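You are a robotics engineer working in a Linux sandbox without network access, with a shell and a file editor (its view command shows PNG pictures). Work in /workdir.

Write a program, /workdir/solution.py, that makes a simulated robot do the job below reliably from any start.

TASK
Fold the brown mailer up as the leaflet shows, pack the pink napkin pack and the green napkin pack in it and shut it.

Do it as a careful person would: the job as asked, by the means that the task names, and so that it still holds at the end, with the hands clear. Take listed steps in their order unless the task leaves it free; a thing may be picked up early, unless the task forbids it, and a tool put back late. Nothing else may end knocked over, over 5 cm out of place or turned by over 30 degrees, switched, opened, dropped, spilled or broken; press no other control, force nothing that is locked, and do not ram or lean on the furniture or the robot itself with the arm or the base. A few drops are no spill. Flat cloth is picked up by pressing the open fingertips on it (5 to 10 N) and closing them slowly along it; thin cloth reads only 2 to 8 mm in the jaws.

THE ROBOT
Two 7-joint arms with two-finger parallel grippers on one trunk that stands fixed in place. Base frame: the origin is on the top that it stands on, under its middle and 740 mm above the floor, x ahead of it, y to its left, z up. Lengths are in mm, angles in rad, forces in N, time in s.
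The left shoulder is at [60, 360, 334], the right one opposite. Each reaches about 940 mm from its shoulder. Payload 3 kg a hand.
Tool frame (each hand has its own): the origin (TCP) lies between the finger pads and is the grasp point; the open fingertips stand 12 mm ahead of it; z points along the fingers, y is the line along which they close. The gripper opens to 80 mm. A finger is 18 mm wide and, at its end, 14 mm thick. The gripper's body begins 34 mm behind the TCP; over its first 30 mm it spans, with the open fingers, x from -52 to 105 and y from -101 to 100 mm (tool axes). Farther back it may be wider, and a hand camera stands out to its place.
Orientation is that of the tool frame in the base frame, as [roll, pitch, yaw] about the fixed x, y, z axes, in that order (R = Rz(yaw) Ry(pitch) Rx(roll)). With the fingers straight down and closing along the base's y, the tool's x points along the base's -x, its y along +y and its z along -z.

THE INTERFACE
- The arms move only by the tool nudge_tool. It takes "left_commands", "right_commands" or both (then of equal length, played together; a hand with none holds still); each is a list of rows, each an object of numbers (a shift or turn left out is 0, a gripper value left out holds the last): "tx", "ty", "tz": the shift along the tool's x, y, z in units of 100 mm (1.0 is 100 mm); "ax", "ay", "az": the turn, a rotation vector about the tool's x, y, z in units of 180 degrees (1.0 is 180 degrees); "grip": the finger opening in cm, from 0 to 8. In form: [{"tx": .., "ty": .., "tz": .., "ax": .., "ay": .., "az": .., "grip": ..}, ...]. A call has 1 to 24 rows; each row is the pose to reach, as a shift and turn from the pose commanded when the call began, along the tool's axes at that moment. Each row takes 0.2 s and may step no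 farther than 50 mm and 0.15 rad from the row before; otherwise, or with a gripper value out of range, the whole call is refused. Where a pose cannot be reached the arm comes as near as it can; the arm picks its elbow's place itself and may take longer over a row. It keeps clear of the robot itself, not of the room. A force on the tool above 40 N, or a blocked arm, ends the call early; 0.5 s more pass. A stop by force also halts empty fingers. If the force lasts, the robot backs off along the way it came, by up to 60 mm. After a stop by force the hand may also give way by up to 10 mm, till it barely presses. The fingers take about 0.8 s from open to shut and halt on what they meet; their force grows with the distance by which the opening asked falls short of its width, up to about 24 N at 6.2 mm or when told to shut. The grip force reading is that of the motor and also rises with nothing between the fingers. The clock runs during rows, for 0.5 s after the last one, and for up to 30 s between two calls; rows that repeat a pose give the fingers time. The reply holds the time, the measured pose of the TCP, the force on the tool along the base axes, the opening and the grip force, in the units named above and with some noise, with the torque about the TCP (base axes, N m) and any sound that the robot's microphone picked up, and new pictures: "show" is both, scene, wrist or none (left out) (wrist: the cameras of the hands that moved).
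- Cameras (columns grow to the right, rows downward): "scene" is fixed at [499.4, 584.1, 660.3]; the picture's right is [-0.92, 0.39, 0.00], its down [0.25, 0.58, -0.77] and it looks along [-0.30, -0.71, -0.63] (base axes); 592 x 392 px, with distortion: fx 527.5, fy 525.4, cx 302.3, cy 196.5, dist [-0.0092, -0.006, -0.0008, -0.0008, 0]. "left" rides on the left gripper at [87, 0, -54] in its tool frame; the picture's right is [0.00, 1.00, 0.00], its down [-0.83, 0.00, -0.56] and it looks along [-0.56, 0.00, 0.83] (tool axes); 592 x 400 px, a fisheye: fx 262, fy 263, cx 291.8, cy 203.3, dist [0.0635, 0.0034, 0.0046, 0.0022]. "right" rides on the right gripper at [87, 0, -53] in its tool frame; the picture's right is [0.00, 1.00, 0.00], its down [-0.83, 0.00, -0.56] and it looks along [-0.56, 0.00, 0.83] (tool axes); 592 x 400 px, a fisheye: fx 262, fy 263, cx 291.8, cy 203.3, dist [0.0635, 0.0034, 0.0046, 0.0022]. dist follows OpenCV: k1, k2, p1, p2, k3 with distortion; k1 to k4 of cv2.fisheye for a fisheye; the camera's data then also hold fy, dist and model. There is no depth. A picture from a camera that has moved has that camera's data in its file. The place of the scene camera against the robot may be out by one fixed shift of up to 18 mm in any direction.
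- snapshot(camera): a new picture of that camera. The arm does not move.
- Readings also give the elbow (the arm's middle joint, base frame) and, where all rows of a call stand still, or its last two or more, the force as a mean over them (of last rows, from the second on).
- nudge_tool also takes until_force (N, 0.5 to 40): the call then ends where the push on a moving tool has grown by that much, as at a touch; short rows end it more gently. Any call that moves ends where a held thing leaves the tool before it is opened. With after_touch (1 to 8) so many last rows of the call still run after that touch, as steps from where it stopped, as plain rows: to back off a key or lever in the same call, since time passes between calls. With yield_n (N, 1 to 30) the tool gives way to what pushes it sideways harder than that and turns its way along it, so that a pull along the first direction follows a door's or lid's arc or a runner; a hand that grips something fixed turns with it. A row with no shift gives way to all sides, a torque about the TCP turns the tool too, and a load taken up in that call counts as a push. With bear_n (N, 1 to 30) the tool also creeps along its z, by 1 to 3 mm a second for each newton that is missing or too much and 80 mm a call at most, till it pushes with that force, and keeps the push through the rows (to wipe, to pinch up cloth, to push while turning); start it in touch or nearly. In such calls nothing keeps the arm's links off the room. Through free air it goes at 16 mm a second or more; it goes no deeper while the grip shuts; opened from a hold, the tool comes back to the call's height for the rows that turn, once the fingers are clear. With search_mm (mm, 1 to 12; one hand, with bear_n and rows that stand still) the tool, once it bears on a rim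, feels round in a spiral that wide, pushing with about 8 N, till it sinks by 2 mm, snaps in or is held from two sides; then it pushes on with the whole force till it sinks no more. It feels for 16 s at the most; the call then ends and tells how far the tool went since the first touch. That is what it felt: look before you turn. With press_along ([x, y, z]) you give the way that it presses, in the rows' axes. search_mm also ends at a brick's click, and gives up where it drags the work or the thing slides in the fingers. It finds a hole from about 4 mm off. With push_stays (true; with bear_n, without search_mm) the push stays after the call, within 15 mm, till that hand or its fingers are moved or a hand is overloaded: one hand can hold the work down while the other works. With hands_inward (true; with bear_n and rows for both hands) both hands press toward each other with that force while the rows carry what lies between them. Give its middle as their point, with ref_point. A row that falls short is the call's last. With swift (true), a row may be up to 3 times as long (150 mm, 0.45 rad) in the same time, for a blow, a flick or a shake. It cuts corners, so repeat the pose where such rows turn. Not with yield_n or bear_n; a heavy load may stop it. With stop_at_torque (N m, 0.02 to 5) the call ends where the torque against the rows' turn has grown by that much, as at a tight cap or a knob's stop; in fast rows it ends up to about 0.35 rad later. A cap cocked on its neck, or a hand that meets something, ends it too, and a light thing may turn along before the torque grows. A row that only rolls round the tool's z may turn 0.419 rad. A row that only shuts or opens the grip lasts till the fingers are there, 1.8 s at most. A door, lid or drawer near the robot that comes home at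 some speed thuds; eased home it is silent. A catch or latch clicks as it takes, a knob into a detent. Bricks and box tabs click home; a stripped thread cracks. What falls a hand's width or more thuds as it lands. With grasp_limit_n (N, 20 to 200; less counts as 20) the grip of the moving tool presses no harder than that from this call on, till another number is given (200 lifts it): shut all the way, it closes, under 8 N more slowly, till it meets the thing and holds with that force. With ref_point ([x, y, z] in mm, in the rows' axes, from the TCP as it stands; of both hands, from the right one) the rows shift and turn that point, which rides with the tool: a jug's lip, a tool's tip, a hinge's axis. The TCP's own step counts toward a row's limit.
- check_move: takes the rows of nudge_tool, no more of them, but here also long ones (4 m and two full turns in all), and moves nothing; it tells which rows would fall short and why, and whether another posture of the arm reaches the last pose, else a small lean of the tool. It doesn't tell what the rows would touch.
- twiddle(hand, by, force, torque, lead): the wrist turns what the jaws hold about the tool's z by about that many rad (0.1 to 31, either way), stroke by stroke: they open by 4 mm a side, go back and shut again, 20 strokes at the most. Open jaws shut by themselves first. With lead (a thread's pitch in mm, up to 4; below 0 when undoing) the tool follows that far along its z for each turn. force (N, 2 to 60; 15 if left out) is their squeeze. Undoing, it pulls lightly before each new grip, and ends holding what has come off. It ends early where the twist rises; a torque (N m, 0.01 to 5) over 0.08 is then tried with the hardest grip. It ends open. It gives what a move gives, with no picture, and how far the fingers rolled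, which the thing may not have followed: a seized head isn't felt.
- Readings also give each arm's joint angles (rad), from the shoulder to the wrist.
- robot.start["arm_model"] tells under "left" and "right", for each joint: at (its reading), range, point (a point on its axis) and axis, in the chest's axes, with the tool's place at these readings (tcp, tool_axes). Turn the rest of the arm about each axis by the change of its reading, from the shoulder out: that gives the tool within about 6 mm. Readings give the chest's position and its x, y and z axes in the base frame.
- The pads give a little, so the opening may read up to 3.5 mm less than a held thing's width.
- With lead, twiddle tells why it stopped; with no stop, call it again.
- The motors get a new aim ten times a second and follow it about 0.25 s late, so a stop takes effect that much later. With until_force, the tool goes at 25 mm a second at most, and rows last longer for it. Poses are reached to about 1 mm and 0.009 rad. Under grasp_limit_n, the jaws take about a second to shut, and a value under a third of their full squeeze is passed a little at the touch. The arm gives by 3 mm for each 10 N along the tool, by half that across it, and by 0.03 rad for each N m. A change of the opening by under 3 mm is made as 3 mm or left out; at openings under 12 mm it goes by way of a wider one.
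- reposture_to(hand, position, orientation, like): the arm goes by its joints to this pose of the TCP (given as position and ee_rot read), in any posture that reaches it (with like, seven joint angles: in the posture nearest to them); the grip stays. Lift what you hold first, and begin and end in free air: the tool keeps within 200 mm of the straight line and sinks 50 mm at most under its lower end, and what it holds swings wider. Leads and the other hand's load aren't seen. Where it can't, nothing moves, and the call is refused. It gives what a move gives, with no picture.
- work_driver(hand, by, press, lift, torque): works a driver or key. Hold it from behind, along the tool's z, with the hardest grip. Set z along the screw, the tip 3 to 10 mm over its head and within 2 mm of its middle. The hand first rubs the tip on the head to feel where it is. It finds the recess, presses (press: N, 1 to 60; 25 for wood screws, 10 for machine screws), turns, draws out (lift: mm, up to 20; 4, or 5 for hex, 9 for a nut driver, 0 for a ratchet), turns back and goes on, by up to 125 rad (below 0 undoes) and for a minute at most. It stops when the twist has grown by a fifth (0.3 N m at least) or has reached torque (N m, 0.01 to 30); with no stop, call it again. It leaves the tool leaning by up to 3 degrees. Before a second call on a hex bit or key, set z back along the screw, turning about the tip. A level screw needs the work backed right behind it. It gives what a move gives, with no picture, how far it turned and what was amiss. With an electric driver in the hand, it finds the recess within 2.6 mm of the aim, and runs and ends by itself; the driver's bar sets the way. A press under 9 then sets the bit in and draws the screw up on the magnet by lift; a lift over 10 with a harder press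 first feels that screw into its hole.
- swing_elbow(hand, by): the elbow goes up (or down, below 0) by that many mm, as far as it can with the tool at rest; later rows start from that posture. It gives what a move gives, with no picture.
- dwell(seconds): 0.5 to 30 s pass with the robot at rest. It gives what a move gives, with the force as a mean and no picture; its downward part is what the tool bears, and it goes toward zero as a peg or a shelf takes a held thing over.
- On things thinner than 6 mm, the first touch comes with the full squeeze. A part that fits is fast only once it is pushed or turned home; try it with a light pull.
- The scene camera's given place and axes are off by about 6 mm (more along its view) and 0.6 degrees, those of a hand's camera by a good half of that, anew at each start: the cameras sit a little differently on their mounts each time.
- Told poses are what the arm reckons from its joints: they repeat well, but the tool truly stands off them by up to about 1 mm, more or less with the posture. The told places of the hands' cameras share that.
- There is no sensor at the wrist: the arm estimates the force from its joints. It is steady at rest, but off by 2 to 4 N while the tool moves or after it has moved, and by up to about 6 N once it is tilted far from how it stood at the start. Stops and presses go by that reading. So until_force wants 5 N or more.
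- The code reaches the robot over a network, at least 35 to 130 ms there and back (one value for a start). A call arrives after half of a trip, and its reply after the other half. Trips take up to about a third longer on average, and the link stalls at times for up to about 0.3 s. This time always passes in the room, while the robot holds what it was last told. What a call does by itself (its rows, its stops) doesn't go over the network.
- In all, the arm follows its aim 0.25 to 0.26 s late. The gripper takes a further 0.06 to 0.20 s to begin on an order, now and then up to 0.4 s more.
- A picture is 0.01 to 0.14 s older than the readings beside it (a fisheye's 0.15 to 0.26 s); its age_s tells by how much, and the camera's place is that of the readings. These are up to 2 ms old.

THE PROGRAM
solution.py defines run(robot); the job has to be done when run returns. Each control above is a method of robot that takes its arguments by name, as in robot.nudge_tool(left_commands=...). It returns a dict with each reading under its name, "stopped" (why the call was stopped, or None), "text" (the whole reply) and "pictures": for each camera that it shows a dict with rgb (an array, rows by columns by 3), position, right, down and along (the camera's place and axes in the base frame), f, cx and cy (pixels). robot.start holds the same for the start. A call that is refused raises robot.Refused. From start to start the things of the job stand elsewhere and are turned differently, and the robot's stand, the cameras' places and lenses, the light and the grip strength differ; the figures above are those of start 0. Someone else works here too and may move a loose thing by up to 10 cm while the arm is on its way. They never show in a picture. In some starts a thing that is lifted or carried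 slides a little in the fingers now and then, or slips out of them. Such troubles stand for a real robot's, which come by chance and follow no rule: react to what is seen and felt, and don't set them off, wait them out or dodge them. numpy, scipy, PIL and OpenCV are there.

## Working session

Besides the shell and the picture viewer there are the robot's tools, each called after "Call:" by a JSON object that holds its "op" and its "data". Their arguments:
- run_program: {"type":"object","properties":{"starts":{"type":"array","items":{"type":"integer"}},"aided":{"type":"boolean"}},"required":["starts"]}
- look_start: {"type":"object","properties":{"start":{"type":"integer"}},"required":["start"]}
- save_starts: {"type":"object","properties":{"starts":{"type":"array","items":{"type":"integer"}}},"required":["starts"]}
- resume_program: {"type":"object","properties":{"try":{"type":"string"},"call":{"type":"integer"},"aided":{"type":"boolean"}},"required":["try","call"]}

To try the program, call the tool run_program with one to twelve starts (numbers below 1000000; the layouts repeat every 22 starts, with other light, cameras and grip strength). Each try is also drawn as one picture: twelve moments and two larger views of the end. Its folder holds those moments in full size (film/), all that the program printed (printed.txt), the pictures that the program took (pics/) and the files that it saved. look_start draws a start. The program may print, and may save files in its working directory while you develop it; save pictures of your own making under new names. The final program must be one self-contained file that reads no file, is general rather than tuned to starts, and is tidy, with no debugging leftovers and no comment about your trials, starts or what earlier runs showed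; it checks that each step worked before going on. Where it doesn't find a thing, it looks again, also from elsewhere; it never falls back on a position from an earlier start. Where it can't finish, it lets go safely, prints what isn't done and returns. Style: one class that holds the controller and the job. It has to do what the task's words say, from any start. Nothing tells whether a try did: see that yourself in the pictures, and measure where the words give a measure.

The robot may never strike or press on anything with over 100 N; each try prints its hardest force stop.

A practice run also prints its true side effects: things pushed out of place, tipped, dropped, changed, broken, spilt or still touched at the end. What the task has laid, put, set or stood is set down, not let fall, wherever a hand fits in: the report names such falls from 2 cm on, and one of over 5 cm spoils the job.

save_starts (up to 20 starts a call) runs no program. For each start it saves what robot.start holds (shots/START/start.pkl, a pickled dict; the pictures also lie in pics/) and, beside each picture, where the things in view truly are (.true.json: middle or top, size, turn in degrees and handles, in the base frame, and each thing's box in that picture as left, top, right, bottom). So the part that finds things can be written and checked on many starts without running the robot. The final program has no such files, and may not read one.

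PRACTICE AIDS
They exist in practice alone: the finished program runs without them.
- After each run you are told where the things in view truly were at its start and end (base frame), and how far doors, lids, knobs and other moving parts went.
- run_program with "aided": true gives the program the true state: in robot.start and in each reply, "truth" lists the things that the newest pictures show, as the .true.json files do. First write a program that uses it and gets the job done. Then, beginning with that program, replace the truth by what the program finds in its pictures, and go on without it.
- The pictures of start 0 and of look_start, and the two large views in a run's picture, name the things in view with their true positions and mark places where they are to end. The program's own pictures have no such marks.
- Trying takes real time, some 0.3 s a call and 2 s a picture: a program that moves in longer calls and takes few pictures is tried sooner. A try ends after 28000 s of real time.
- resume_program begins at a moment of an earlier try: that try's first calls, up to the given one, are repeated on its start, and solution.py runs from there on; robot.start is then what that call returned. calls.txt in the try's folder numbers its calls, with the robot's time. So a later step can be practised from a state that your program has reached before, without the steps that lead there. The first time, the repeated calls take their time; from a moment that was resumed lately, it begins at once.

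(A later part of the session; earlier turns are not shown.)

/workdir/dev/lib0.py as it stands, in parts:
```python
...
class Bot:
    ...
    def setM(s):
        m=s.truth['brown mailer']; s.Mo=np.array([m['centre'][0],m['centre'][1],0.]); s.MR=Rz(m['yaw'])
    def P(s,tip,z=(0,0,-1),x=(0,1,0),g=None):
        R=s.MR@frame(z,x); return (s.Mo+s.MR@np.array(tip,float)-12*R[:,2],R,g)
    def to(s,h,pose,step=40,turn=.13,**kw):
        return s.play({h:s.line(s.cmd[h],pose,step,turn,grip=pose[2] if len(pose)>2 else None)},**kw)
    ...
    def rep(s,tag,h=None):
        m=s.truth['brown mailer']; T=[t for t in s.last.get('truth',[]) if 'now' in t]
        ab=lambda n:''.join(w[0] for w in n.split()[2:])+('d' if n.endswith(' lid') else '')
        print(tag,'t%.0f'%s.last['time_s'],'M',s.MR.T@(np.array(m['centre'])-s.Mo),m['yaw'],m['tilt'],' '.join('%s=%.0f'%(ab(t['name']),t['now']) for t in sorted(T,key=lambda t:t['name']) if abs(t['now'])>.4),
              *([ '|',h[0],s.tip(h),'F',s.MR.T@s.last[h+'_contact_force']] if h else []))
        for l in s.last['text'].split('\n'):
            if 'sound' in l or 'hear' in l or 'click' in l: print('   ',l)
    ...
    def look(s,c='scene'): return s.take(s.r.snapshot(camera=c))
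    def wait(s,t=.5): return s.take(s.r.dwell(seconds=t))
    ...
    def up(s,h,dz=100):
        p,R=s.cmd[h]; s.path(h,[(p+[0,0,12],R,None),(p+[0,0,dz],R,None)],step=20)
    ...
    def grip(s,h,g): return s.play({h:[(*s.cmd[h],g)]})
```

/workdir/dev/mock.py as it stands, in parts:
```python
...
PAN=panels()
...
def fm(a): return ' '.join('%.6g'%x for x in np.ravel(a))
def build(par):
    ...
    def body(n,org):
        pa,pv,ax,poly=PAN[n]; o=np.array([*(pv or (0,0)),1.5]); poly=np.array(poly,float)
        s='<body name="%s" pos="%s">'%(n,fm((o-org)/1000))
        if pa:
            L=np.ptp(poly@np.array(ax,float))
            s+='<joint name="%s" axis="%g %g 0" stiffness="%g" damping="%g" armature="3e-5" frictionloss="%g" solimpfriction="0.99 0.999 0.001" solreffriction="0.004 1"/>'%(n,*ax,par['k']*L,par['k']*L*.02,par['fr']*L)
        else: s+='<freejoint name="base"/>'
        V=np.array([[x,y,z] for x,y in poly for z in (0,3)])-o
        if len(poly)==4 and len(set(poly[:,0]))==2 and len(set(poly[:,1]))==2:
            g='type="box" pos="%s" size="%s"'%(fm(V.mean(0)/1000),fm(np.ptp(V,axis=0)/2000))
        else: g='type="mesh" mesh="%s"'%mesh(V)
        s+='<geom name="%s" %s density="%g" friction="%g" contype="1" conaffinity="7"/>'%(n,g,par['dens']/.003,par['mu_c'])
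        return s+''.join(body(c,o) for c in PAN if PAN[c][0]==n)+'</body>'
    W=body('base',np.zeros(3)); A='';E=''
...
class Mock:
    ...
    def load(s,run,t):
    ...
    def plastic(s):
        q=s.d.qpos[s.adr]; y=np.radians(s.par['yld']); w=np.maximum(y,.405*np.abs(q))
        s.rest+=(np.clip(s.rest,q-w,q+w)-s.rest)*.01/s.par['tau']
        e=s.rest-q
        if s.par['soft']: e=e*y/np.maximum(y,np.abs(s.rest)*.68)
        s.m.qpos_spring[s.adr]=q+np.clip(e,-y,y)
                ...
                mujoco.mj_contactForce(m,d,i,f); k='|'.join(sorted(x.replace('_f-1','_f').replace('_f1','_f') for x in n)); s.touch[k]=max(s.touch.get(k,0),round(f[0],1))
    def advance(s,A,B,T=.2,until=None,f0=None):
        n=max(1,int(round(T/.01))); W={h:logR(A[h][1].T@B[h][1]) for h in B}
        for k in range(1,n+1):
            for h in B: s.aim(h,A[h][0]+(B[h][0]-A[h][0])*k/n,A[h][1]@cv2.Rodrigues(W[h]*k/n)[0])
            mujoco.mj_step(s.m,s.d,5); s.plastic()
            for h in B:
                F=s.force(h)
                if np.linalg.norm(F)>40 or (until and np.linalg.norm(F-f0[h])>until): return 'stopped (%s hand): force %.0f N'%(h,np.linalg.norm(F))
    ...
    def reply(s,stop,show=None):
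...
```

Call:
{"op": "resume_program", "data": {"try": "018_start18", "call": 102, "aided": true}}

```text
start 18: the program ran to its end; ended at 277 s after 43 calls; force stops 0; side effects: mailer front is still touched; picture: runs/021_start18/film.png
truly, at the start (base frame, mm): brown mailer middle [273.0, -32.0, 2.0], turned 86.0 degrees; pink napkin pack middle [264.0, -484.0, 8.0], turned -18.0 degrees; brown mailer inside top [269.0, -32.0, 3.0], turned 86.0 degrees; green napkin pack middle [283.0, 312.0, 8.0], turned -13.0 degrees; brown mailer right front ear middle [369.0, 82.0, 2.0], turned to -0.0 degrees (shut 90.0, open 0.0); brown mailer front wall middle [361.0, -38.0, 2.0], turned to 0.0 degrees (shut 90.0, open 0.0); brown mailer left front ear middle [352.0, -159.0, 2.0], turned to -0.0 degrees (shut 90.0, open 0.0); brown mailer right wall top middle [285.0, 128.0, 2.0], turned to 0.0 degrees (shut 90.0, open 0.0); brown mailer right inner wall middle [287.0, 161.0, 2.0], turned to 0.0 degrees (shut 90.0, open 0.0); brown mailer right outer wall middle [282.0, 96.0, 2.0], turned to -0.0 degrees (shut 90.0, open 0.0); brown mailer left inner wall middle [260.0, -225.0, 2.0], turned to 0.0 degrees (shut 90.0, open 0.0); brown mailer left wall top middle [262.0, -193.0, 2.0], turned to 0.0 degrees (shut 90.0, open 0.0); brown mailer left outer wall middle [264.0, -160.0, 2.0], turned to -0.0 degrees (shut 90.0, open 0.0)
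truly, at the end (base frame, mm): brown mailer middle [389.0, -52.0, 2.0], turned 84.0 degrees; pink napkin pack middle [264.0, -484.0, 8.0], turned -18.0 degrees; brown mailer inside top [385.0, -52.0, 3.0], turned 84.0 degrees; green napkin pack middle [283.0, 312.0, 8.0], turned -13.0 degrees; brown mailer left front ear middle [436.0, -179.0, 30.0], turned to -1.2 degrees (shut 90.0, open 0.0); brown mailer right inner wall middle [401.0, 55.0, 66.0], turned to 46.2 degrees (shut 90.0, open 0.0); brown mailer front wall middle [448.0, -58.0, 31.0], turned to 89.7 degrees (shut 90.0, open 0.0); brown mailer left outer wall middle [376.0, -180.0, 2.0], turned to 0.2 degrees (shut 90.0, open 0.0); brown mailer right wall top middle [403.0, 82.0, 51.0], turned to 57.1 degrees (shut 90.0, open 0.0); brown mailer right front ear middle [432.0, 40.0, 30.0], turned to 86.5 degrees (shut 90.0, open 0.0); brown mailer right outer wall middle [401.0, 64.0, 25.0], turned to 50.5 degrees (shut 90.0, open 0.0); brown mailer left wall top middle [373.0, -212.0, 2.0], turned to -0.0 degrees (shut 90.0, open 0.0); brown mailer left inner wall middle [369.0, -244.0, 2.0], turned to -0.0 degrees (shut 90.0, open 0.0); brown mailer left back ear middle [290.0, -164.0, 2.0], turned to 0.2 degrees (shut 90.0, open 0.0); brown mailer right back ear middle [315.0, 77.0, 2.0], turned to 1.2 degrees (shut 90.0, open 0.0); brown mailer back wall middle [301.0, -43.0, 2.0], turned to -0.1 degrees (shut 90.0, open 0.0)
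truly, parts that move: brown mailer right front ear turns from 90 (shut) to 0 (open) degrees: -0 at the start, -0 to 147.8 on the way, 86.5 at the end; brown mailer front wall turns from 90 (shut) to 0 (open) degrees: 0 at the start, 0 to 89.9 on the way, 89.7 at the end; brown mailer left front ear turns from 90 (shut) to 0 (open) degrees: -0 at the start, -1.3 to -0 on the way, -1.2 at the end; brown mailer right wall top turns from 90 (shut) to 0 (open) degrees: 0 at the start, 0 to 98.7 on the way, 57.1 at the end; brown mailer right inner wall turns from 90 (shut) to 0 (open) degrees: 0 at the start, 0 to 80.9 on the way, 46.2 at the end; brown mailer right outer wall turns from 90 (shut) to 0 (open) degrees: -0 at the start, -0 to 90.5 on the way, 50.5 at the end; brown mailer left inner wall turns from 90 (shut) to 0 (open) degrees: 0 at the start, 0 to 0 on the way, -0 at the end; brown mailer left wall top turns from 90 (shut) to 0 (open) degrees: 0 at the start, 0 to 0 on the way, -0 at the end
bear t216 M [1.9 1.2 2. ] 84.0 0 fw=86 lfe=-1 rbe=1 rfe=71 rwt=1 | r [-71.9 -59.1  14.6] F [-3.4  3.5 18.3]
ear t226 M [ 2.1 -0.8  2. ] 83.0 0 fw=88 lfe=-1 rbe=1 rfe=148 rlw=1 rwt=1 | l [ 72.4 -26.2  32.1] F [ 0.6  1.  -0.4]
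ear rel t230 M [2.  0.2 2. ] 84.0 0 fw=89 lfe=-1 rbe=1 rfe=86 rwt=1 | l [126.7 -35.6 101.6] F [ 1.   0.5 -0.3]
under t237 M [-0.2  2.  26. ] 84.0 6 bw=1 fw=83 lfe=-1 rbe=1 rfe=86 rwt=1 | l [226.2  -8.5   9.4] F [ 2.2  0.1 -1.8]
bear t242 M [0.9 1.1 2. ] 84.0 0 fw=89 lfe=-1 rbe=1 rfe=86 riw=4 row=8 rwt=4 | r [-71.8 -58.4  14.8] F [-1.5  4.  14.8]
lowered t242 M [0.9 1.1 2. ] 84.0 0 fw=89 lfe=-1 rbe=1 rfe=86 riw=4 row=8 rwt=4 | l [225.8  -8.2   9.2] F [ 0.9  0.2 -1.8]
lift16 t243 M [0.9 1.1 2. ] 84.0 0 fw=89 lfe=-1 rbe=1 rfe=86 riw=9 row=11 rwt=9 | l [219.   -8.3  25.3] F [ 1.5  0.7 -1.9]
lift30 t244 M [0.9 1.1 2. ] 84.0 0 fw=89 lfe=-1 rbe=1 rfe=86 riw=10 row=22 rwt=11 | l [204.6  -8.1  47.6] F [ 4.7  0.5 -2.3]
lift50 t246 M [0.9 1.1 2. ] 84.0 0 fw=89 lfe=-1 rbe=1 rfe=86 riw=7 row=45 rwt=8 | l [176.9  -7.8  73.2] F [ 1.1  0.2 -0.6]
up t248 M [0.9 1.1 2. ] 84.0 0 fw=89 lfe=-1 rbe=1 rfe=89 riw=5 row=87 rwt=6 | l [108.9  -8.2  98.3] F [ 1.3 -1.5 -0.5]
over135 t250 M [0.9 1.1 2. ] 84.0 0 fw=89 lfe=-1 rbe=1 rfe=90 riw=12 row=90 rwt=34 | l [80.2 -8.3 90.9] F [ 3.8 -1.   0.3]
over178 t253 M [0.9 1.1 2. ] 84.0 0 fw=90 lfe=-1 rbe=1 rfe=89 riw=10 row=81 rwt=86 | l [95.5 -8.6 66.5] F [ 1.5 -1.1  2. ]
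down t255 M [0.9 1.1 2. ] 84.0 0 fw=90 lfe=-1 rbe=1 rfe=89 riw=36 row=88 rwt=95 | l [91.3 -8.9 32.3] F [1.1 0.  3.9]
g50 w49.9 t259 M [1.  0.1 2. ] 84.0 0 fw=90 lfe=-1 rbe=1 rfe=90 riw=48 row=89 rwt=98 | l [94.1 -8.8 27. ] F [-0.6 -0.4  1.6]
g30 w30.4 t261 M [2.  0.2 2. ] 84.0 0 fw=90 lfe=-1 rbe=1 rfe=90 riw=61 row=89 rwt=98 | l [93.7 -7.8 24.2] F [-1.7  0.3  0.7]
g20 w21.8 t264 M [3.  0.3 2. ] 84.0 0 fw=90 lfe=-1 rbe=1 rfe=90 riw=64 row=89 rwt=97 | l [92.3 -8.8 24.9] F [-5.  -0.3  2.2]
g14 w19.2 t266 M [3.  0.3 2. ] 84.0 0 fw=90 lfe=-1 rbe=1 rfe=90 riw=76 row=89 rwt=88 | l [93.2 -9.1 25.3] F [-2.4  1.6  2.1]
g10 w19.0 t268 M [3.  0.3 2. ] 84.0 0 fw=90 lfe=-1 rbe=1 rfe=90 riw=77 row=89 rwt=87 | l [93.3 -9.2 25.3] F [-2.3  1.5  2.2]
g6 w19.0 t270 M [3.  0.3 2. ] 84.0 0 fw=90 lfe=-1 rbe=1 rfe=90 riw=79 row=89 rwt=86 | l [93.3 -9.2 25.3] F [-2.1  1.5  2.4]
end t277 M [3.  0.3 2. ] 84.0 0 fw=90 lfe=-1 rbe=1 rfe=86 riw=46 row=50 rwt=57 | l [ 94.2  -8.1 113.9] F [ 1.3 -0.9 -0.3]
```

View /workdir/runs/021_start18/film.png

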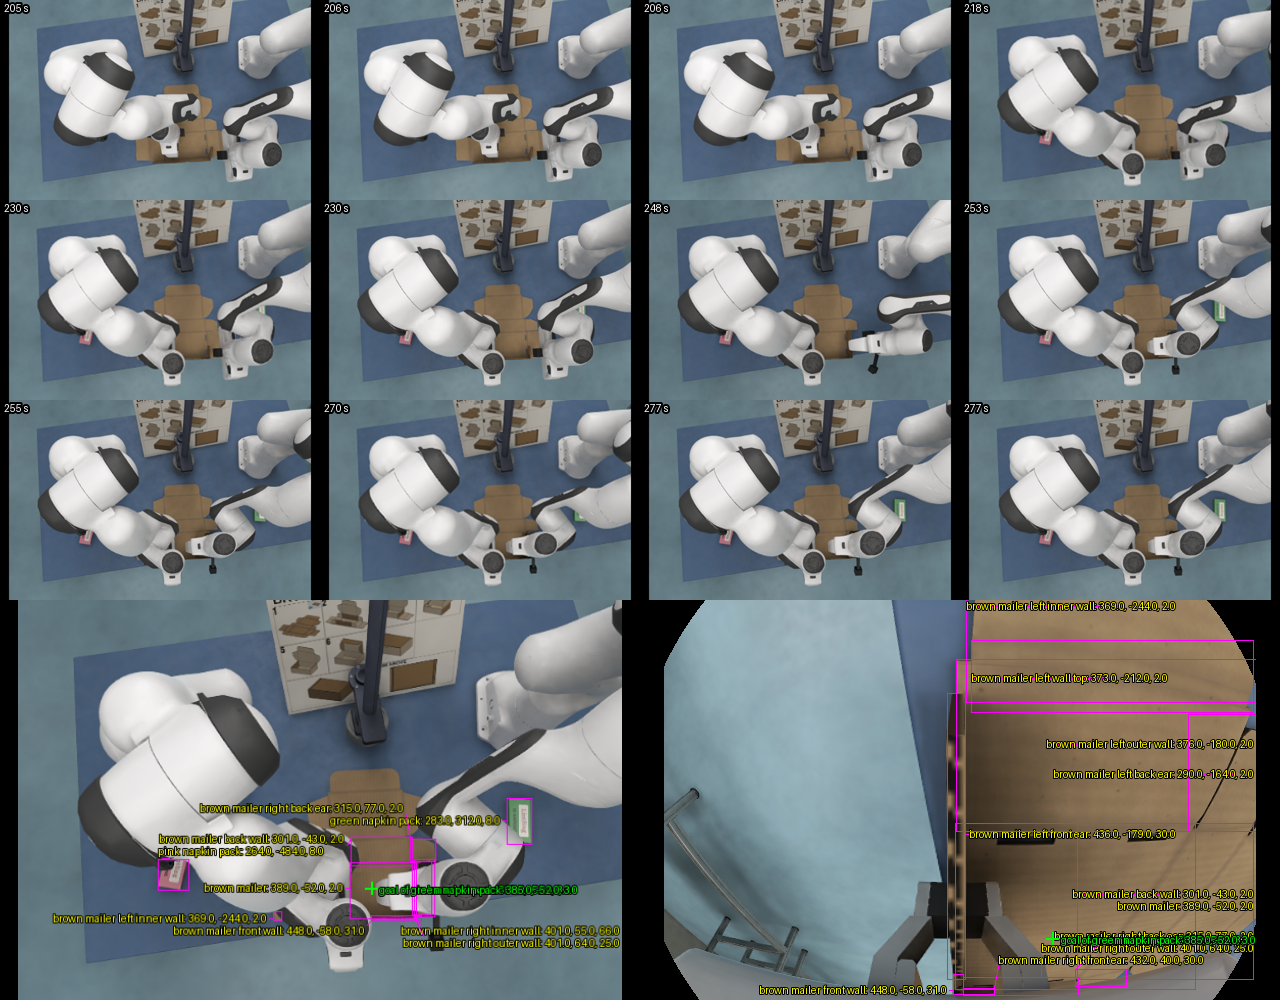

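```bash
cd /workdir; tail -26 runs/021_start18/calls.txt | tr '\n' ';'; ls runs/021_start18/pics runs/021_start18/film; python3 -c "
import pickle
L=pickle.load(open('runs/021_start18/log.pkl','rb'))
for r in L[-14:]:
    if 'time_s' in r: print(r['time_s'],r['left_gripper_width'],r['left_grip_force'],r['left_contact_force'],r['left_wrist_torque'],r['right_contact_force'],[ (t['name'][13:],t['centre'],t.get('now')) for t in r.get('truth',[]) if 'right inner' in t['name'] or 'right wall' in t['name']])
print(L[-4]['text'])
"
```

```text
120 239.3 s nudge_tool;121 241.5 s nudge_tool;122 242.8 s nudge_tool;123 244.2 s nudge_tool;124 246.0 s nudge_tool;125 248.3 s nudge_tool;126 250.1 s nudge_tool;127 252.8 s nudge_tool;128 255.4 s nudge_tool;129 257.9 s nudge_tool;130 259.1 s dwell;131 260.1 s nudge_tool;132 261.4 s dwell;133 262.4 s nudge_tool;134 263.6 s dwell;135 264.7 s nudge_tool;136 265.9 s dwell;137 266.7 s nudge_tool;138 268.0 s dwell;139 268.8 s nudge_tool;140 270.1 s dwell;141 273.7 s dwell;142 274.9 s nudge_tool;143 276.6 s nudge_tool;144 276.7 s snapshot;145 276.9 s snapshot;runs/021_start18/film:
00_205s.png
01_206s.png
02_206s.png
03_218s.png
04_230s.png
05_230s.png
06_248s.png
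07_253s.png
08_255s.png
09_270s.png
10_277s.png
11_277s.png

runs/021_start18/pics:
138_scene.json
138_scene.png
139_scene.json
139_scene.png
153_scene.json
153_scene.png
157_scene.json
157_scene.png
163_scene.json
163_scene.png
165_scene.json
165_scene.png
166_scene.json
166_scene.png
183_scene.json
183_scene.png
184_left.json
184_left.png
261.4 30.4 1.0 [-0.5, -1.7, 0.7] [-0.01, -0.02, 0.26] [-1.6, -0.1, 14.8] [('right inner wall', [397.0, 28.0, 33.0], 61.1), ('right wall top', [398.0, 42.0, 60.0], 98.5)]
262.4 22.1 7.8 [1.1, -5.9, 0.1] [-0.18, -0.16, 0.15] [-5.2, 1.4, 15.5] [('right inner wall', [398.0, 30.0, 33.0], 63.3), ('right wall top', [399.0, 43.0, 60.0], 97.3)]
263.6 21.8 8.0 [-0.2, -5.0, 2.2] [-0.18, -0.1, 0.1] [-4.7, 3.3, 16.0] [('right inner wall', [398.0, 30.0, 33.0], 63.6), ('right wall top', [399.0, 44.0, 60.0], 97.1)]
264.7 19.5 22.9 [-1.8, -2.4, 1.5] [-0.63, -0.05, 0.07] [-4.3, 2.4, 15.5] [('right inner wall', [398.0, 32.0, 33.0], 74.8), ('right wall top', [399.0, 43.0, 61.0], 89.0)]
265.9 19.2 22.5 [-1.8, -2.2, 2.1] [-0.61, -0.01, -0.01] [-3.8, 2.8, 15.0] [('right inner wall', [398.0, 32.0, 33.0], 75.9), ('right wall top', [399.0, 43.0, 61.0], 88.2)]
266.7 19.2 22.4 [-1.9, -2.1, 2.2] [-0.61, -0.01, 0.0] [-3.7, 2.7, 14.8] [('right inner wall', [398.0, 32.0, 33.0], 76.5), ('right wall top', [399.0, 43.0, 61.0], 87.7)]
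268.0 19.0 22.2 [-1.7, -2.1, 2.2] [-0.6, -0.02, -0.01] [-3.7, 2.8, 14.9] [('right inner wall', [398.0, 32.0, 33.0], 77.3), ('right wall top', [399.0, 43.0, 61.0], 87.1)]
268.8 19.0 21.3 [-1.7, -2.0, 2.4] [-0.59, -0.02, 0.02] [-3.5, 2.9, 14.7] [('right inner wall', [398.0, 32.0, 33.0], 77.9), ('right wall top', [399.0, 43.0, 61.0], 86.7)]
270.1 19.0 21.6 [-1.7, -1.9, 2.4] [-0.59, -0.03, 0.01] [-3.5, 2.7, 14.8] [('right inner wall', [398.0, 32.0, 33.0], 78.7), ('right wall top', [399.0, 43.0, 61.0], 86.1)]
273.7 18.5 20.6 [-1.4, -1.7, 2.4] [-0.55, -0.06, 0.03] [-3.3, 2.7, 14.7] [('right inner wall', [398.0, 32.0, 33.0], 80.9), ('right wall top', [399.0, 43.0, 61.0], 84.4)]
274.9 50.7 0.7 [0.2, -1.5, 1.2] [0.01, 0.05, 0.12] [-3.7, 4.7, 15.5] [('right inner wall', [398.0, 25.0, 38.0], 65.6), ('right wall top', [400.0, 45.0, 61.0], 82.0)]
276.6 50.4 0.0 [1.0, 1.2, -0.3] [-0.01, -0.01, -0.05] [-1.1, 5.1, 16.2] [('right inner wall', [401.0, 55.0, 67.0], 46.2), ('right wall top', [403.0, 82.0, 51.0], 57.1)]
time_s: 274.9
left_position: [407.5, 37.3, 36.2]
left_ee_rot: [3.142, 0.0, -0.103]
left_contact_force: [0.2, -1.5, 1.2]
left_mean force: [-0.33, -1.48, 1.61]
left_wrist_torque: [0.01, 0.05, 0.12]
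left_gripper_width: 50.7
left_grip_force: 0.7
left_joint angles: [0.284, 0.457, 0.377, 2.428, -0.525, 0.328, -2.115]
left_elbow: [251.0, 272.0, 584.0]
right_position: [440.9, -130.9, 26.8]
right_ee_rot: [-3.136, 0.003, -1.672]
right_contact_force: [-3.7, 4.7, 15.5]
right_mean force: [-3.31, 3.01, 14.76]
right_still pressing with: 15
right_wrist_torque: [-0.33, -0.2, -0.23]
right_gripper_width: 2.6
right_grip_force: 22.7
right_joint angles: [0.26, 0.414, 0.206, 2.531, -0.389, 0.215, -0.641]
right_elbow: [250.1, -292.0, 590.9]
left joints allow a turn about the tool's z of: [1.92, -5.236]
chest position: [-0.0, -0.1, 334.1]
chest axes: [[1.0, 0.0, 0.0002], [0.0, 1.0, -0.0001], [-0.0002, 0.0001, 1.0]]
stops so far: 8, the hardest at 40 N
```

```bash
cd /workdir/dev; python3 - <<'EOF'
s=open('mock.py').read()
s=s.replace("""        return s+''.join(body(c,o) for c in PAN if PAN[c][0]==n)+'</body>'""","""        B=lambda x0,x1,y0,y1:'<geom name="%s %g %g" type="box" pos="%s" size="%s" density="%g" friction="%g" contype="1" conaffinity="7"/>'%(n,x0,y0,fm((np.array([x0+x1,y0+y1,3])/2-o)/1000),fm(np.abs([x1-x0,y1-y0,3])/2000),par['dens']/.003,par['mu_c'])
        if n=='base':
            s=s.replace('size="0.0982','size="0.0895')
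            for k in (1,-1): s+=B(k*94,k*98.2,-59,59)+''.join(B(k*89.5,k*94,*y) for y in ((-59,-43),(-18.5,18.5),(43,59)))
        if 'inner' in n:
            k=np.sign(pv[0]); s+=B(k*219.5,k*224.2,20,41)+B(k*219.5,k*224.2,-41,-20)
        return s+''.join(body(c,o) for c in PAN if PAN[c][0]==n)+'</body>'""")
s=s.replace("""    def advance(s,""","""    def dump(s,f): pickle.dump(dict(qpos=s.d.qpos.copy(),ctrl=s.d.ctrl.copy(),mp=s.d.mocap_pos.copy(),mq=s.d.mocap_quat.copy(),rest=s.rest.copy(),q=dict(s.q),cmd=dict(s.cmd),grip=dict(s.grip)),open(f,'wb'))
    def restore(s,f):
        o=pickle.load(open(f,'rb')); d=s.d; d.qpos[:]=o['qpos']; d.qvel[:]=0; d.ctrl[:]=o['ctrl']; d.mocap_pos[:]=o['mp']; d.mocap_quat[:]=o['mq']; s.rest=o['rest']; s.q=o['q']; s.cmd=o['cmd']; s.grip=o['grip']
        s.plastic(); mujoco.mj_forward(s.m,d); s.start={**s.start,**s.reply(None)}
    def advance(s,""")
open('mock.py','w').write(s)
EOF
cat lib0.py e12.py > ../solution.py; python3 mock.py 18 018 205.7 | sed 's/lfe=[-0-9]* //;s/rbe=1 //;s/rlw=1 //' | tail -12
```

```text
over178 t42 M [-2.6  0.2  1.5] 84.2 0 fw=90 rfe=89 riw=12 row=74 rwt=89 | l [96.1 -8.  66.9] F [0.4 0.  2.4]
      !! {'left_palm|right_block': 12.0}
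down t45 M [-2.6  0.2  1.5] 84.2 0 fw=90 rfe=89 riw=35 row=85 rwt=98 | l [91.7 -8.  33.1] F [-1.6  0.   3.4]
      !! {'left_palm|right_block': 11.0}
g50 w50.4 t47 M [-1.8  0.   1.5] 83.9 0 fw=90 rfe=89 riw=60 row=86 rwt=90 | l [94.2 -8.  26.8] F [-3.3 -0.   2.6]
g30 w30.6 t49 M [-1.3 -0.2  1.5] 83.7 0 fw=90 rfe=89 riw=77 row=88 rwt=86 | l [94.  -8.  24.5] F [-4.2 -0.   1.6]
g20 w21.0 t51 M [-1.  -0.3  1.5] 83.6 0 fw=90 rfe=89 riw=88 row=88 rwt=81 | l [93.5 -8.  24.5] F [-7.6 -0.1  1.7]
g14 w15.3 t53 M [-0.4 -0.3  1.5] 83.6 0 fw=90 rfe=89 riw=96 row=88 rwt=77 | l [93.2 -8.  24.5] F [-9.9 -0.1  1.8]
g10 w11.9 t55 M [-0.2 -0.3  1.5] 83.6 0 fw=90 rfe=90 riw=103 row=89 rwt=73 | l [94.  -8.  24.4] F [-4.1  0.1  1.4]
g6 w9.1 t57 M [-0.7 -0.3  1.5] 83.7 0 fw=90 rfe=90 riw=99 row=89 rwt=82 | l [94.7 -7.8 24. ] F [-0.1  1.1  0.1]
end t63 M [-0.9  0.   1.5] 83.9 0 fw=90 rfe=89 riw=60 row=53 rwt=52 | l [ 94.7  -8.  114. ] F [0. 0. 0.]
real 14.380628108978271
```

```bash
cd /workdir/dev; cat > e13.py <<'EOF'
def run(robot):
    b=Bot(robot); b.setM(); P=b.P
    L,R='left','right'; FX=(0,-1,0); Y=-8
    def pin(g,l,z=24,ask=None):
        l=np.radians(l); zz=np.array([-np.sin(l),0,-np.cos(l)]); n=np.array([-np.cos(l),0,np.sin(l)])
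        return P(np.array([99.9+18*max(0,-np.sin(l)),Y,z])+g/2*n,zz,FX,g if ask is None else ask)
    for g,l,ask in ((30,-8,None),(23,-8,None),(20,0,17),(16,5,12),(12,8,6),(10,4,0),(9.5,0,0),(9.5,-4,0),(9.5,0,0)):
        b.to(L,pin(g,l,ask=ask),step=1,turn=.035); b.wait(.5); b.rep('g%d l%d w%.1f f%.0f'%(g,l,b.last['left_gripper_width'],b.last['left_grip_force']),L)
    b.wait(3)
    for g in (14,20,50): b.grip(L,g); b.rep('open',L)
    b.up(L,90); b.look(); b.look('left'); b.rep('end',L)
EOF
cat lib0.py e13.py > ../solution.py
```

```text
(no output)
```

Call:
{"op": "resume_program", "data": {"try": "021_start18", "call": 132, "aided": true}}

```text
start 18: the program ran to its end; ended at 294 s after 25 calls; force stops 0; side effects: mailer front is still touched; picture: runs/022_start18/film.png
truly, at the start (base frame, mm): brown mailer middle [273.0, -32.0, 2.0], turned 86.0 degrees; pink napkin pack middle [264.0, -484.0, 8.0], turned -18.0 degrees; brown mailer inside top [269.0, -32.0, 3.0], turned 86.0 degrees; green napkin pack middle [283.0, 312.0, 8.0], turned -13.0 degrees; brown mailer right front ear middle [369.0, 82.0, 2.0], turned to -0.0 degrees (shut 90.0, open 0.0); brown mailer front wall middle [361.0, -38.0, 2.0], turned to 0.0 degrees (shut 90.0, open 0.0); brown mailer left front ear middle [352.0, -159.0, 2.0], turned to -0.0 degrees (shut 90.0, open 0.0); brown mailer right wall top middle [285.0, 128.0, 2.0], turned to 0.0 degrees (shut 90.0, open 0.0); brown mailer right inner wall middle [287.0, 161.0, 2.0], turned to 0.0 degrees (shut 90.0, open 0.0); brown mailer right outer wall middle [282.0, 96.0, 2.0], turned to -0.0 degrees (shut 90.0, open 0.0); brown mailer left inner wall middle [260.0, -225.0, 2.0], turned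 to 0.0 degrees (shut 90.0, open 0.0); brown mailer left wall top middle [262.0, -193.0, 2.0], turned to 0.0 degrees (shut 90.0, open 0.0); brown mailer left outer wall middle [264.0, -160.0, 2.0], turned to -0.0 degrees (shut 90.0, open 0.0)
truly, at the end (base frame, mm): brown mailer middle [389.0, -53.0, 2.0], turned 84.0 degrees; pink napkin pack middle [264.0, -484.0, 8.0], turned -18.0 degrees; brown mailer inside top [385.0, -53.0, 3.0], turned 84.0 degrees; green napkin pack middle [283.0, 312.0, 8.0], turned -13.0 degrees; brown mailer left front ear middle [436.0, -179.0, 30.0], turned to -1.2 degrees (shut 90.0, open 0.0); brown mailer right wall top middle [399.0, 42.0, 61.0], turned to 80.5 degrees (shut 90.0, open 0.0); brown mailer front wall middle [448.0, -59.0, 31.0], turned to 90.0 degrees (shut 90.0, open 0.0); brown mailer left outer wall middle [376.0, -180.0, 2.0], turned to 0.2 degrees (shut 90.0, open 0.0); brown mailer right inner wall middle [398.0, 38.0, 33.0], turned to 98.8 degrees (shut 90.0, open 0.0); brown mailer right outer wall middle [399.0, 45.0, 31.0], turned to 89.6 degrees (shut 90.0, open 0.0); brown mailer left wall top middle [373.0, -213.0, 2.0], turned to -0.0 degrees (shut 90.0, open 0.0); brown mailer left inner wall middle [369.0, -245.0, 2.0], turned to -0.0 degrees (shut 90.0, open 0.0); brown mailer left back ear middle [290.0, -165.0, 2.0], turned to 0.2 degrees (shut 90.0, open 0.0); brown mailer right back ear middle [315.0, 76.0, 2.0], turned to 1.2 degrees (shut 90.0, open 0.0); brown mailer back wall middle [301.0, -44.0, 2.0], turned to -0.0 degrees (shut 90.0, open 0.0); brown mailer right lid wing middle [224.0, 73.0, 2.0], turned to 1.0 degrees (shut 90.0, open 0.0)
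truly, parts that move: brown mailer right front ear turns from 90 (shut) to 0 (open) degrees: -0 at the start, -0 to 147.8 on the way, 89.5 at the end; brown mailer front wall turns from 90 (shut) to 0 (open) degrees: 0 at the start, 0 to 90 on the way, 90 at the end; brown mailer left front ear turns from 90 (shut) to 0 (open) degrees: -0 at the start, -1.3 to -0 on the way, -1.2 at the end; brown mailer right wall top turns from 90 (shut) to 0 (open) degrees: 0 at the start, 0 to 98.7 on the way, 80.5 at the end; brown mailer right inner wall turns from 90 (shut) to 0 (open) degrees: 0 at the start, 0 to 110.9 on the way, 98.8 at the end; brown mailer right outer wall turns from 90 (shut) to 0 (open) degrees: -0 at the start, -0 to 90.5 on the way, 89.6 at the end; brown mailer left inner wall turns from 90 (shut) to 0 (open) degrees: 0 at the start, 0 to 0 on the way, -0 at the end; brown mailer left wall top turns from 90 (shut) to 0 (open) degrees: 0 at the start, 0 to 0 on the way, -0 at the end
cmd from /workdir/runs/021_start18/log.pkl
g30 l-8 w30.2 f2 t265 M [0. 0. 2.] 84.0 0 fw=90 lfe=-1 rbe=1 rfe=90 riw=58 rlw=1 row=89 rwt=98 | l [87.5 -8.4 22.4] F [ 0.3 -0.7 -0.2]
g23 l-8 w24.4 f8 t268 M [0. 0. 2.] 84.0 0 fw=90 lfe=-1 rbe=1 rfe=90 riw=72 rlw=1 row=89 rwt=91 | l [90.3 -8.8 23.1] F [0.4 1.  5.7]
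STOP stopped in row 4 (left hand): the held thing left the tool; the commanded pose is now the measured one
g20 l0 w16.9 f1 t271 M [-1.1  0.9  2. ] 84.0 0 fw=90 lfe=-1 rbe=1 rfe=90 riw=93 rlw=1 row=89 rwt=77 | l [91.1 -8.1 24.5] F [-0.9 -1.1 -1. ]
g16 l5 w12.5 f2 t274 M [0. 0. 2.] 84.0 0 fw=90 lfe=-1 rbe=1 rfe=90 riw=104 rlw=1 row=90 rwt=70 | l [93.3 -8.2 24.9] F [2.  0.1 0.6]
g12 l8 w10.9 f23 t277 M [0. 0. 2.] 84.0 0 fw=90 lfe=-1 rbe=1 rfe=90 riw=111 rlw=1 row=90 rwt=69 | l [93.8 -8.2 25.2] F [-3.  -1.   1.5]
g10 l4 w9.6 f23 t279 M [0. 0. 2.] 84.0 0 fw=90 lfe=-1 rbe=1 rfe=90 riw=105 rlw=1 row=90 rwt=75 | l [94.6 -8.6 24.8] F [-1.9 -0.5  1.4]
g9 l0 w9.4 f23 t281 M [0. 0. 2.] 84.0 0 fw=90 lfe=-1 rbe=1 rfe=90 riw=100 rlw=1 row=90 rwt=80 | l [95.5 -8.5 24.5] F [-2.2 -2.1  0.3]
g9 l-4 w9.6 f23 t283 M [0. 0. 2.] 84.0 0 fw=90 lfe=-1 rbe=1 rfe=90 riw=100 rlw=1 row=90 rwt=80 | l [95.8 -8.4 24.5] F [-3.5 -2.5  0.9]
g9 l0 w9.4 f23 t286 M [0. 0. 2.] 84.0 0 fw=90 lfe=-1 rbe=1 rfe=90 riw=100 rlw=1 row=90 rwt=80 | l [95.6 -8.6 24.4] F [-0.6 -0.4  1.6]
open t290 M [0. 0. 2.] 84.0 0 fw=90 lfe=-1 rbe=1 rfe=90 riw=99 rlw=1 row=90 rwt=80 | l [95.8 -7.9 24.3] F [-0.1 -0.1  0.1]
open t291 M [0. 0. 2.] 84.0 0 fw=90 lfe=-1 rbe=1 rfe=90 riw=99 rlw=1 row=90 rwt=80 | l [95.7 -7.9 24.3] F [ 0.  -0.1  0.1]
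open t292 M [0. 0. 2.] 84.0 0 fw=90 lfe=-1 rbe=1 rfe=90 riw=99 rlw=1 row=90 rwt=80 | l [95.7 -7.9 24.4] F [0.  0.  0.2]
end t294 M [0. 0. 2.] 84.0 0 fw=90 lfe=-1 rbe=1 rfe=90 riw=99 row=90 rwt=80 | l [ 95.9  -7.7 113.5] F [-0.4 -0.7 -0.8]
```

```bash
cd /workdir; python3 -c "
import pickle
L=pickle.load(open('runs/022_start18/log.pkl','rb'))
keys=set()
for r in L: keys|=set(r)
print(keys)
for r in L[-26:]:
    if 'time_s' in r: print(r['time_s'],r['left_gripper_width'],r['left_wrist_torque'],[l for l in r['text'].split('\n') if not l.startswith(('left_','right_','chest','time','left joints','stops so'))],[ (t['centre'],t.get('now')) for t in r.get('truth',[]) if 'right inner' in t['name'] or 'right wall' in t['name']])
for t in L[-1]['truth']:
    if 'right' in t['name']: print(t)
"; tail -5 runs/022_start18/calls.txt; ls runs/022_start18/pics
```

```text
{'right_mean force', 'stopped', 'right_gripper_width', 'stops so far', 'right_wrist_torque', 'right_grip_force', 'text', 'heard', 'taken', 'left_gripper_width', 'stopped in row 4 (left hand)', 'left_contact_force', 'left_joint angles', 'cmd', 'right_elbow', 'left_wrist_torque', 'left_ee_rot', 'time_s', 'left_elbow', 'right_position', 'right_still pressing with', 'left_grip_force', 'chest axes', 'truth', "right joints allow a turn about the tool's z of", "left joints allow a turn about the tool's z of", 'chest position', 'left_position', 'right_joint angles', 'right_contact_force', 'left_mean force', 'right_ee_rot'}
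261.4 30.4 [-0.01, -0.02, 0.26] [] [([397.0, 28.0, 33.0], 61.1), ([398.0, 42.0, 60.0], 98.5)]
263.6 30.7 [-0.14, 0.16, 0.07] [] [([397.0, 27.0, 33.0], 58.2), ([398.0, 42.0, 60.0], 98.3)]
264.7 30.2 [-0.18, 0.11, 0.14] [] [([397.0, 27.0, 33.0], 58.2), ([398.0, 42.0, 60.0], 98.4)]
266.9 24.4 [-0.47, 0.16, 0.0] [] [([397.0, 30.0, 33.0], 72.3), ([398.0, 42.0, 61.0], 90.4)]
268.1 24.4 [-0.46, 0.06, 0.02] [] [([397.0, 30.0, 33.0], 72.3), ([398.0, 42.0, 61.0], 90.6)]
270.1 16.9 [-0.17, 0.2, 0.04] ['stopped in row 4 (left hand): the held thing left the tool; the commanded pose is now the measured one'] [([397.0, 33.0, 34.0], 93.3), ([398.0, 41.0, 61.0], 76.5)]
271.2 16.9 [-0.19, 0.19, 0.03] [] [([397.0, 33.0, 34.0], 92.6), ([398.0, 42.0, 61.0], 77.1)]
273.2 12.2 [0.07, -0.14, -0.01] [] [([398.0, 36.0, 34.0], 104.3), ([398.0, 42.0, 62.0], 70.6)]
274.3 12.5 [0.01, -0.15, -0.08] [] [([398.0, 36.0, 34.0], 104.4), ([398.0, 42.0, 62.0], 70.5)]
275.6 10.7 [0.4, -0.08, -0.16] [] [([398.0, 39.0, 34.0], 110.8), ([398.0, 42.0, 62.0], 69.3)]
276.7 10.9 [0.36, -0.07, -0.08] [] [([398.0, 39.0, 34.0], 110.9), ([398.0, 42.0, 62.0], 69.2)]
277.8 9.6 [0.01, -0.08, 0.01] [] [([398.0, 39.0, 33.0], 105.0), ([399.0, 42.0, 61.0], 75.2)]
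278.9 9.6 [0.03, -0.07, 0.01] [] [([398.0, 39.0, 33.0], 104.9), ([399.0, 42.0, 61.0], 75.4)]
279.9 9.4 [-0.33, -0.03, 0.09] ['heard: click, click'] [([398.0, 39.0, 33.0], 100.3), ([398.0, 42.0, 61.0], 80.1)]
281.1 9.4 [-0.35, 0.07, 0.04] [] [([398.0, 39.0, 33.0], 100.2), ([399.0, 42.0, 61.0], 80.1)]
282.1 9.6 [-0.55, -0.09, 0.1] [] [([398.0, 38.0, 33.0], 99.9), ([398.0, 41.0, 61.0], 80.5)]
283.3 9.6 [-0.5, -0.06, 0.04] [] [([398.0, 38.0, 33.0], 99.9), ([398.0, 41.0, 61.0], 80.5)]
284.3 9.4 [0.03, 0.0, 0.1] [] [([398.0, 39.0, 33.0], 100.0), ([398.0, 42.0, 61.0], 80.4)]
285.5 9.4 [0.07, -0.02, 0.11] [] [([398.0, 39.0, 33.0], 100.0), ([399.0, 42.0, 61.0], 80.3)]
289.1 9.4 [0.07, -0.01, 0.16] [] [([398.0, 39.0, 33.0], 100.0), ([399.0, 42.0, 61.0], 80.3)]
290.2 14.3 [0.03, -0.03, 0.09] [] [([398.0, 38.0, 33.0], 98.8), ([399.0, 42.0, 61.0], 80.5)]
291.2 20.3 [0.02, -0.02, 0.09] [] [([398.0, 38.0, 33.0], 98.8), ([399.0, 42.0, 61.0], 80.5)]
292.5 50.2 [0.03, -0.03, 0.09] [] [([398.0, 38.0, 33.0], 98.8), ([399.0, 42.0, 61.0], 80.5)]
294.1 50.2 [-0.06, 0.05, 0.07] [] [([399.0, 42.0, 61.0], 80.5), ([398.0, 38.0, 33.0], 98.8)]
{'name': 'brown mailer right wall top', 'centre': [399.0, 42.0, 61.0], 'moves': 'turns', 'axis': [0.99, -0.1, 0.0], 'pivot': [399.0, 45.0, 61.0], 'now': 80.5, 'shut_open': [90.0, 0.0]}
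{'name': 'brown mailer right inner wall', 'centre': [398.0, 38.0, 33.0], 'handles': [[398.0, 38.0, 12.0]], 'moves': 'turns', 'axis': [0.99, -0.1, 0.0], 'pivot': [398.0, 39.0, 62.0], 'now': 98.8, 'shut_open': [90.0, 0.0]}
{'name': 'brown mailer right outer wall', 'centre': [399.0, 45.0, 31.0], 'moves': 'turns', 'axis': [0.99, -0.1, 0.0], 'pivot': [399.0, 45.0, 2.0], 'now': 89.6, 'shut_open': [90.0, 0.0]}
{'name': 'brown mailer right front ear', 'centre': [431.0, 38.0, 30.0], 'handles': [[411.0, 41.0, 26.0]], 'moves': 'turns', 'axis': [0.0, 0.0, 1.0], 'pivot': [457.0, 35.0, 32.0], 'now': 89.5, 'shut_open': [90.0, 0.0]}
{'name': 'brown mailer right back ear', 'centre': [315.0, 76.0, 2.0], 'handles': [[321.0, 97.0, 3.0]], 'moves': 'turns', 'axis': [0.99, -0.1, 0.0], 'pivot': [310.0, 50.0, 2.0], 'now': 1.2, 'shut_open': [90.0, 0.0]}
153 291.2 s nudge_tool
154 292.5 s nudge_tool
155 294.1 s nudge_tool
156 294.3 s snapshot
157 294.4 s snapshot
199_scene.json
199_scene.png
200_left.json
200_left.png
```

```bash
cd /workdir; python3 -c "
import cv2,numpy as np,json
ims=[cv2.resize(cv2.imread(f),(592,400)) for f in ['runs/003_start19/film/00_0s.png','runs/004_start20/film/00_0s.png','shots/19/pics/000_scene.png','shots/20/pics/000_scene.png','shots/8/pics/000_scene.png','shots/14/pics/000_scene.png']]
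cv2.imwrite('v/a.png',np.vstack([np.hstack(ims[i:i+2]) for i in (0,2,4)]))
for s in (19,20,41,42,8,18):
  for c in ('scene','left','right'):
    for t in json.load(open(f'shots/{s}/pics/000_{c}.true.json'))['things']:
        if 'mailer ' not in t['name']: print(s,c,{k:v for k,v in t.items() if k in ('name','centre','size','yaw')})
" | awk '!a[$1 $4 $5]++'; ls runs/003_start19/film | head -3
```

```text
[ WARN:0@0.013] global loadsave.cpp:275 findDecoder imread_('runs/003_start19/film/00_0s.png'): can't open/read file: check file path/integrity
Traceback (most recent call last):
  File "<string>", line 3, in <module>
    ims=[cv2.resize(cv2.imread(f),(592,400)) for f in ['runs/003_start19/film/00_0s.png','runs/004_start20/film/00_0s.png','shots/19/pics/000_scene.png','shots/20/pics/000_scene.png','shots/8/pics/000_scene.png','shots/14/pics/000_scene.png']]
         ~~~~~~~~~~^^^^^^^^^^^^^^^^^^^^^^^^^
cv2.error: OpenCV(4.12.0) /io/opencv/modules/imgproc/src/resize.cpp:4208: error: (-215:Assertion failed) !ssize.empty() in function 'resize'

ls: cannot access 'runs/003_start19/film': No such file or directory
```

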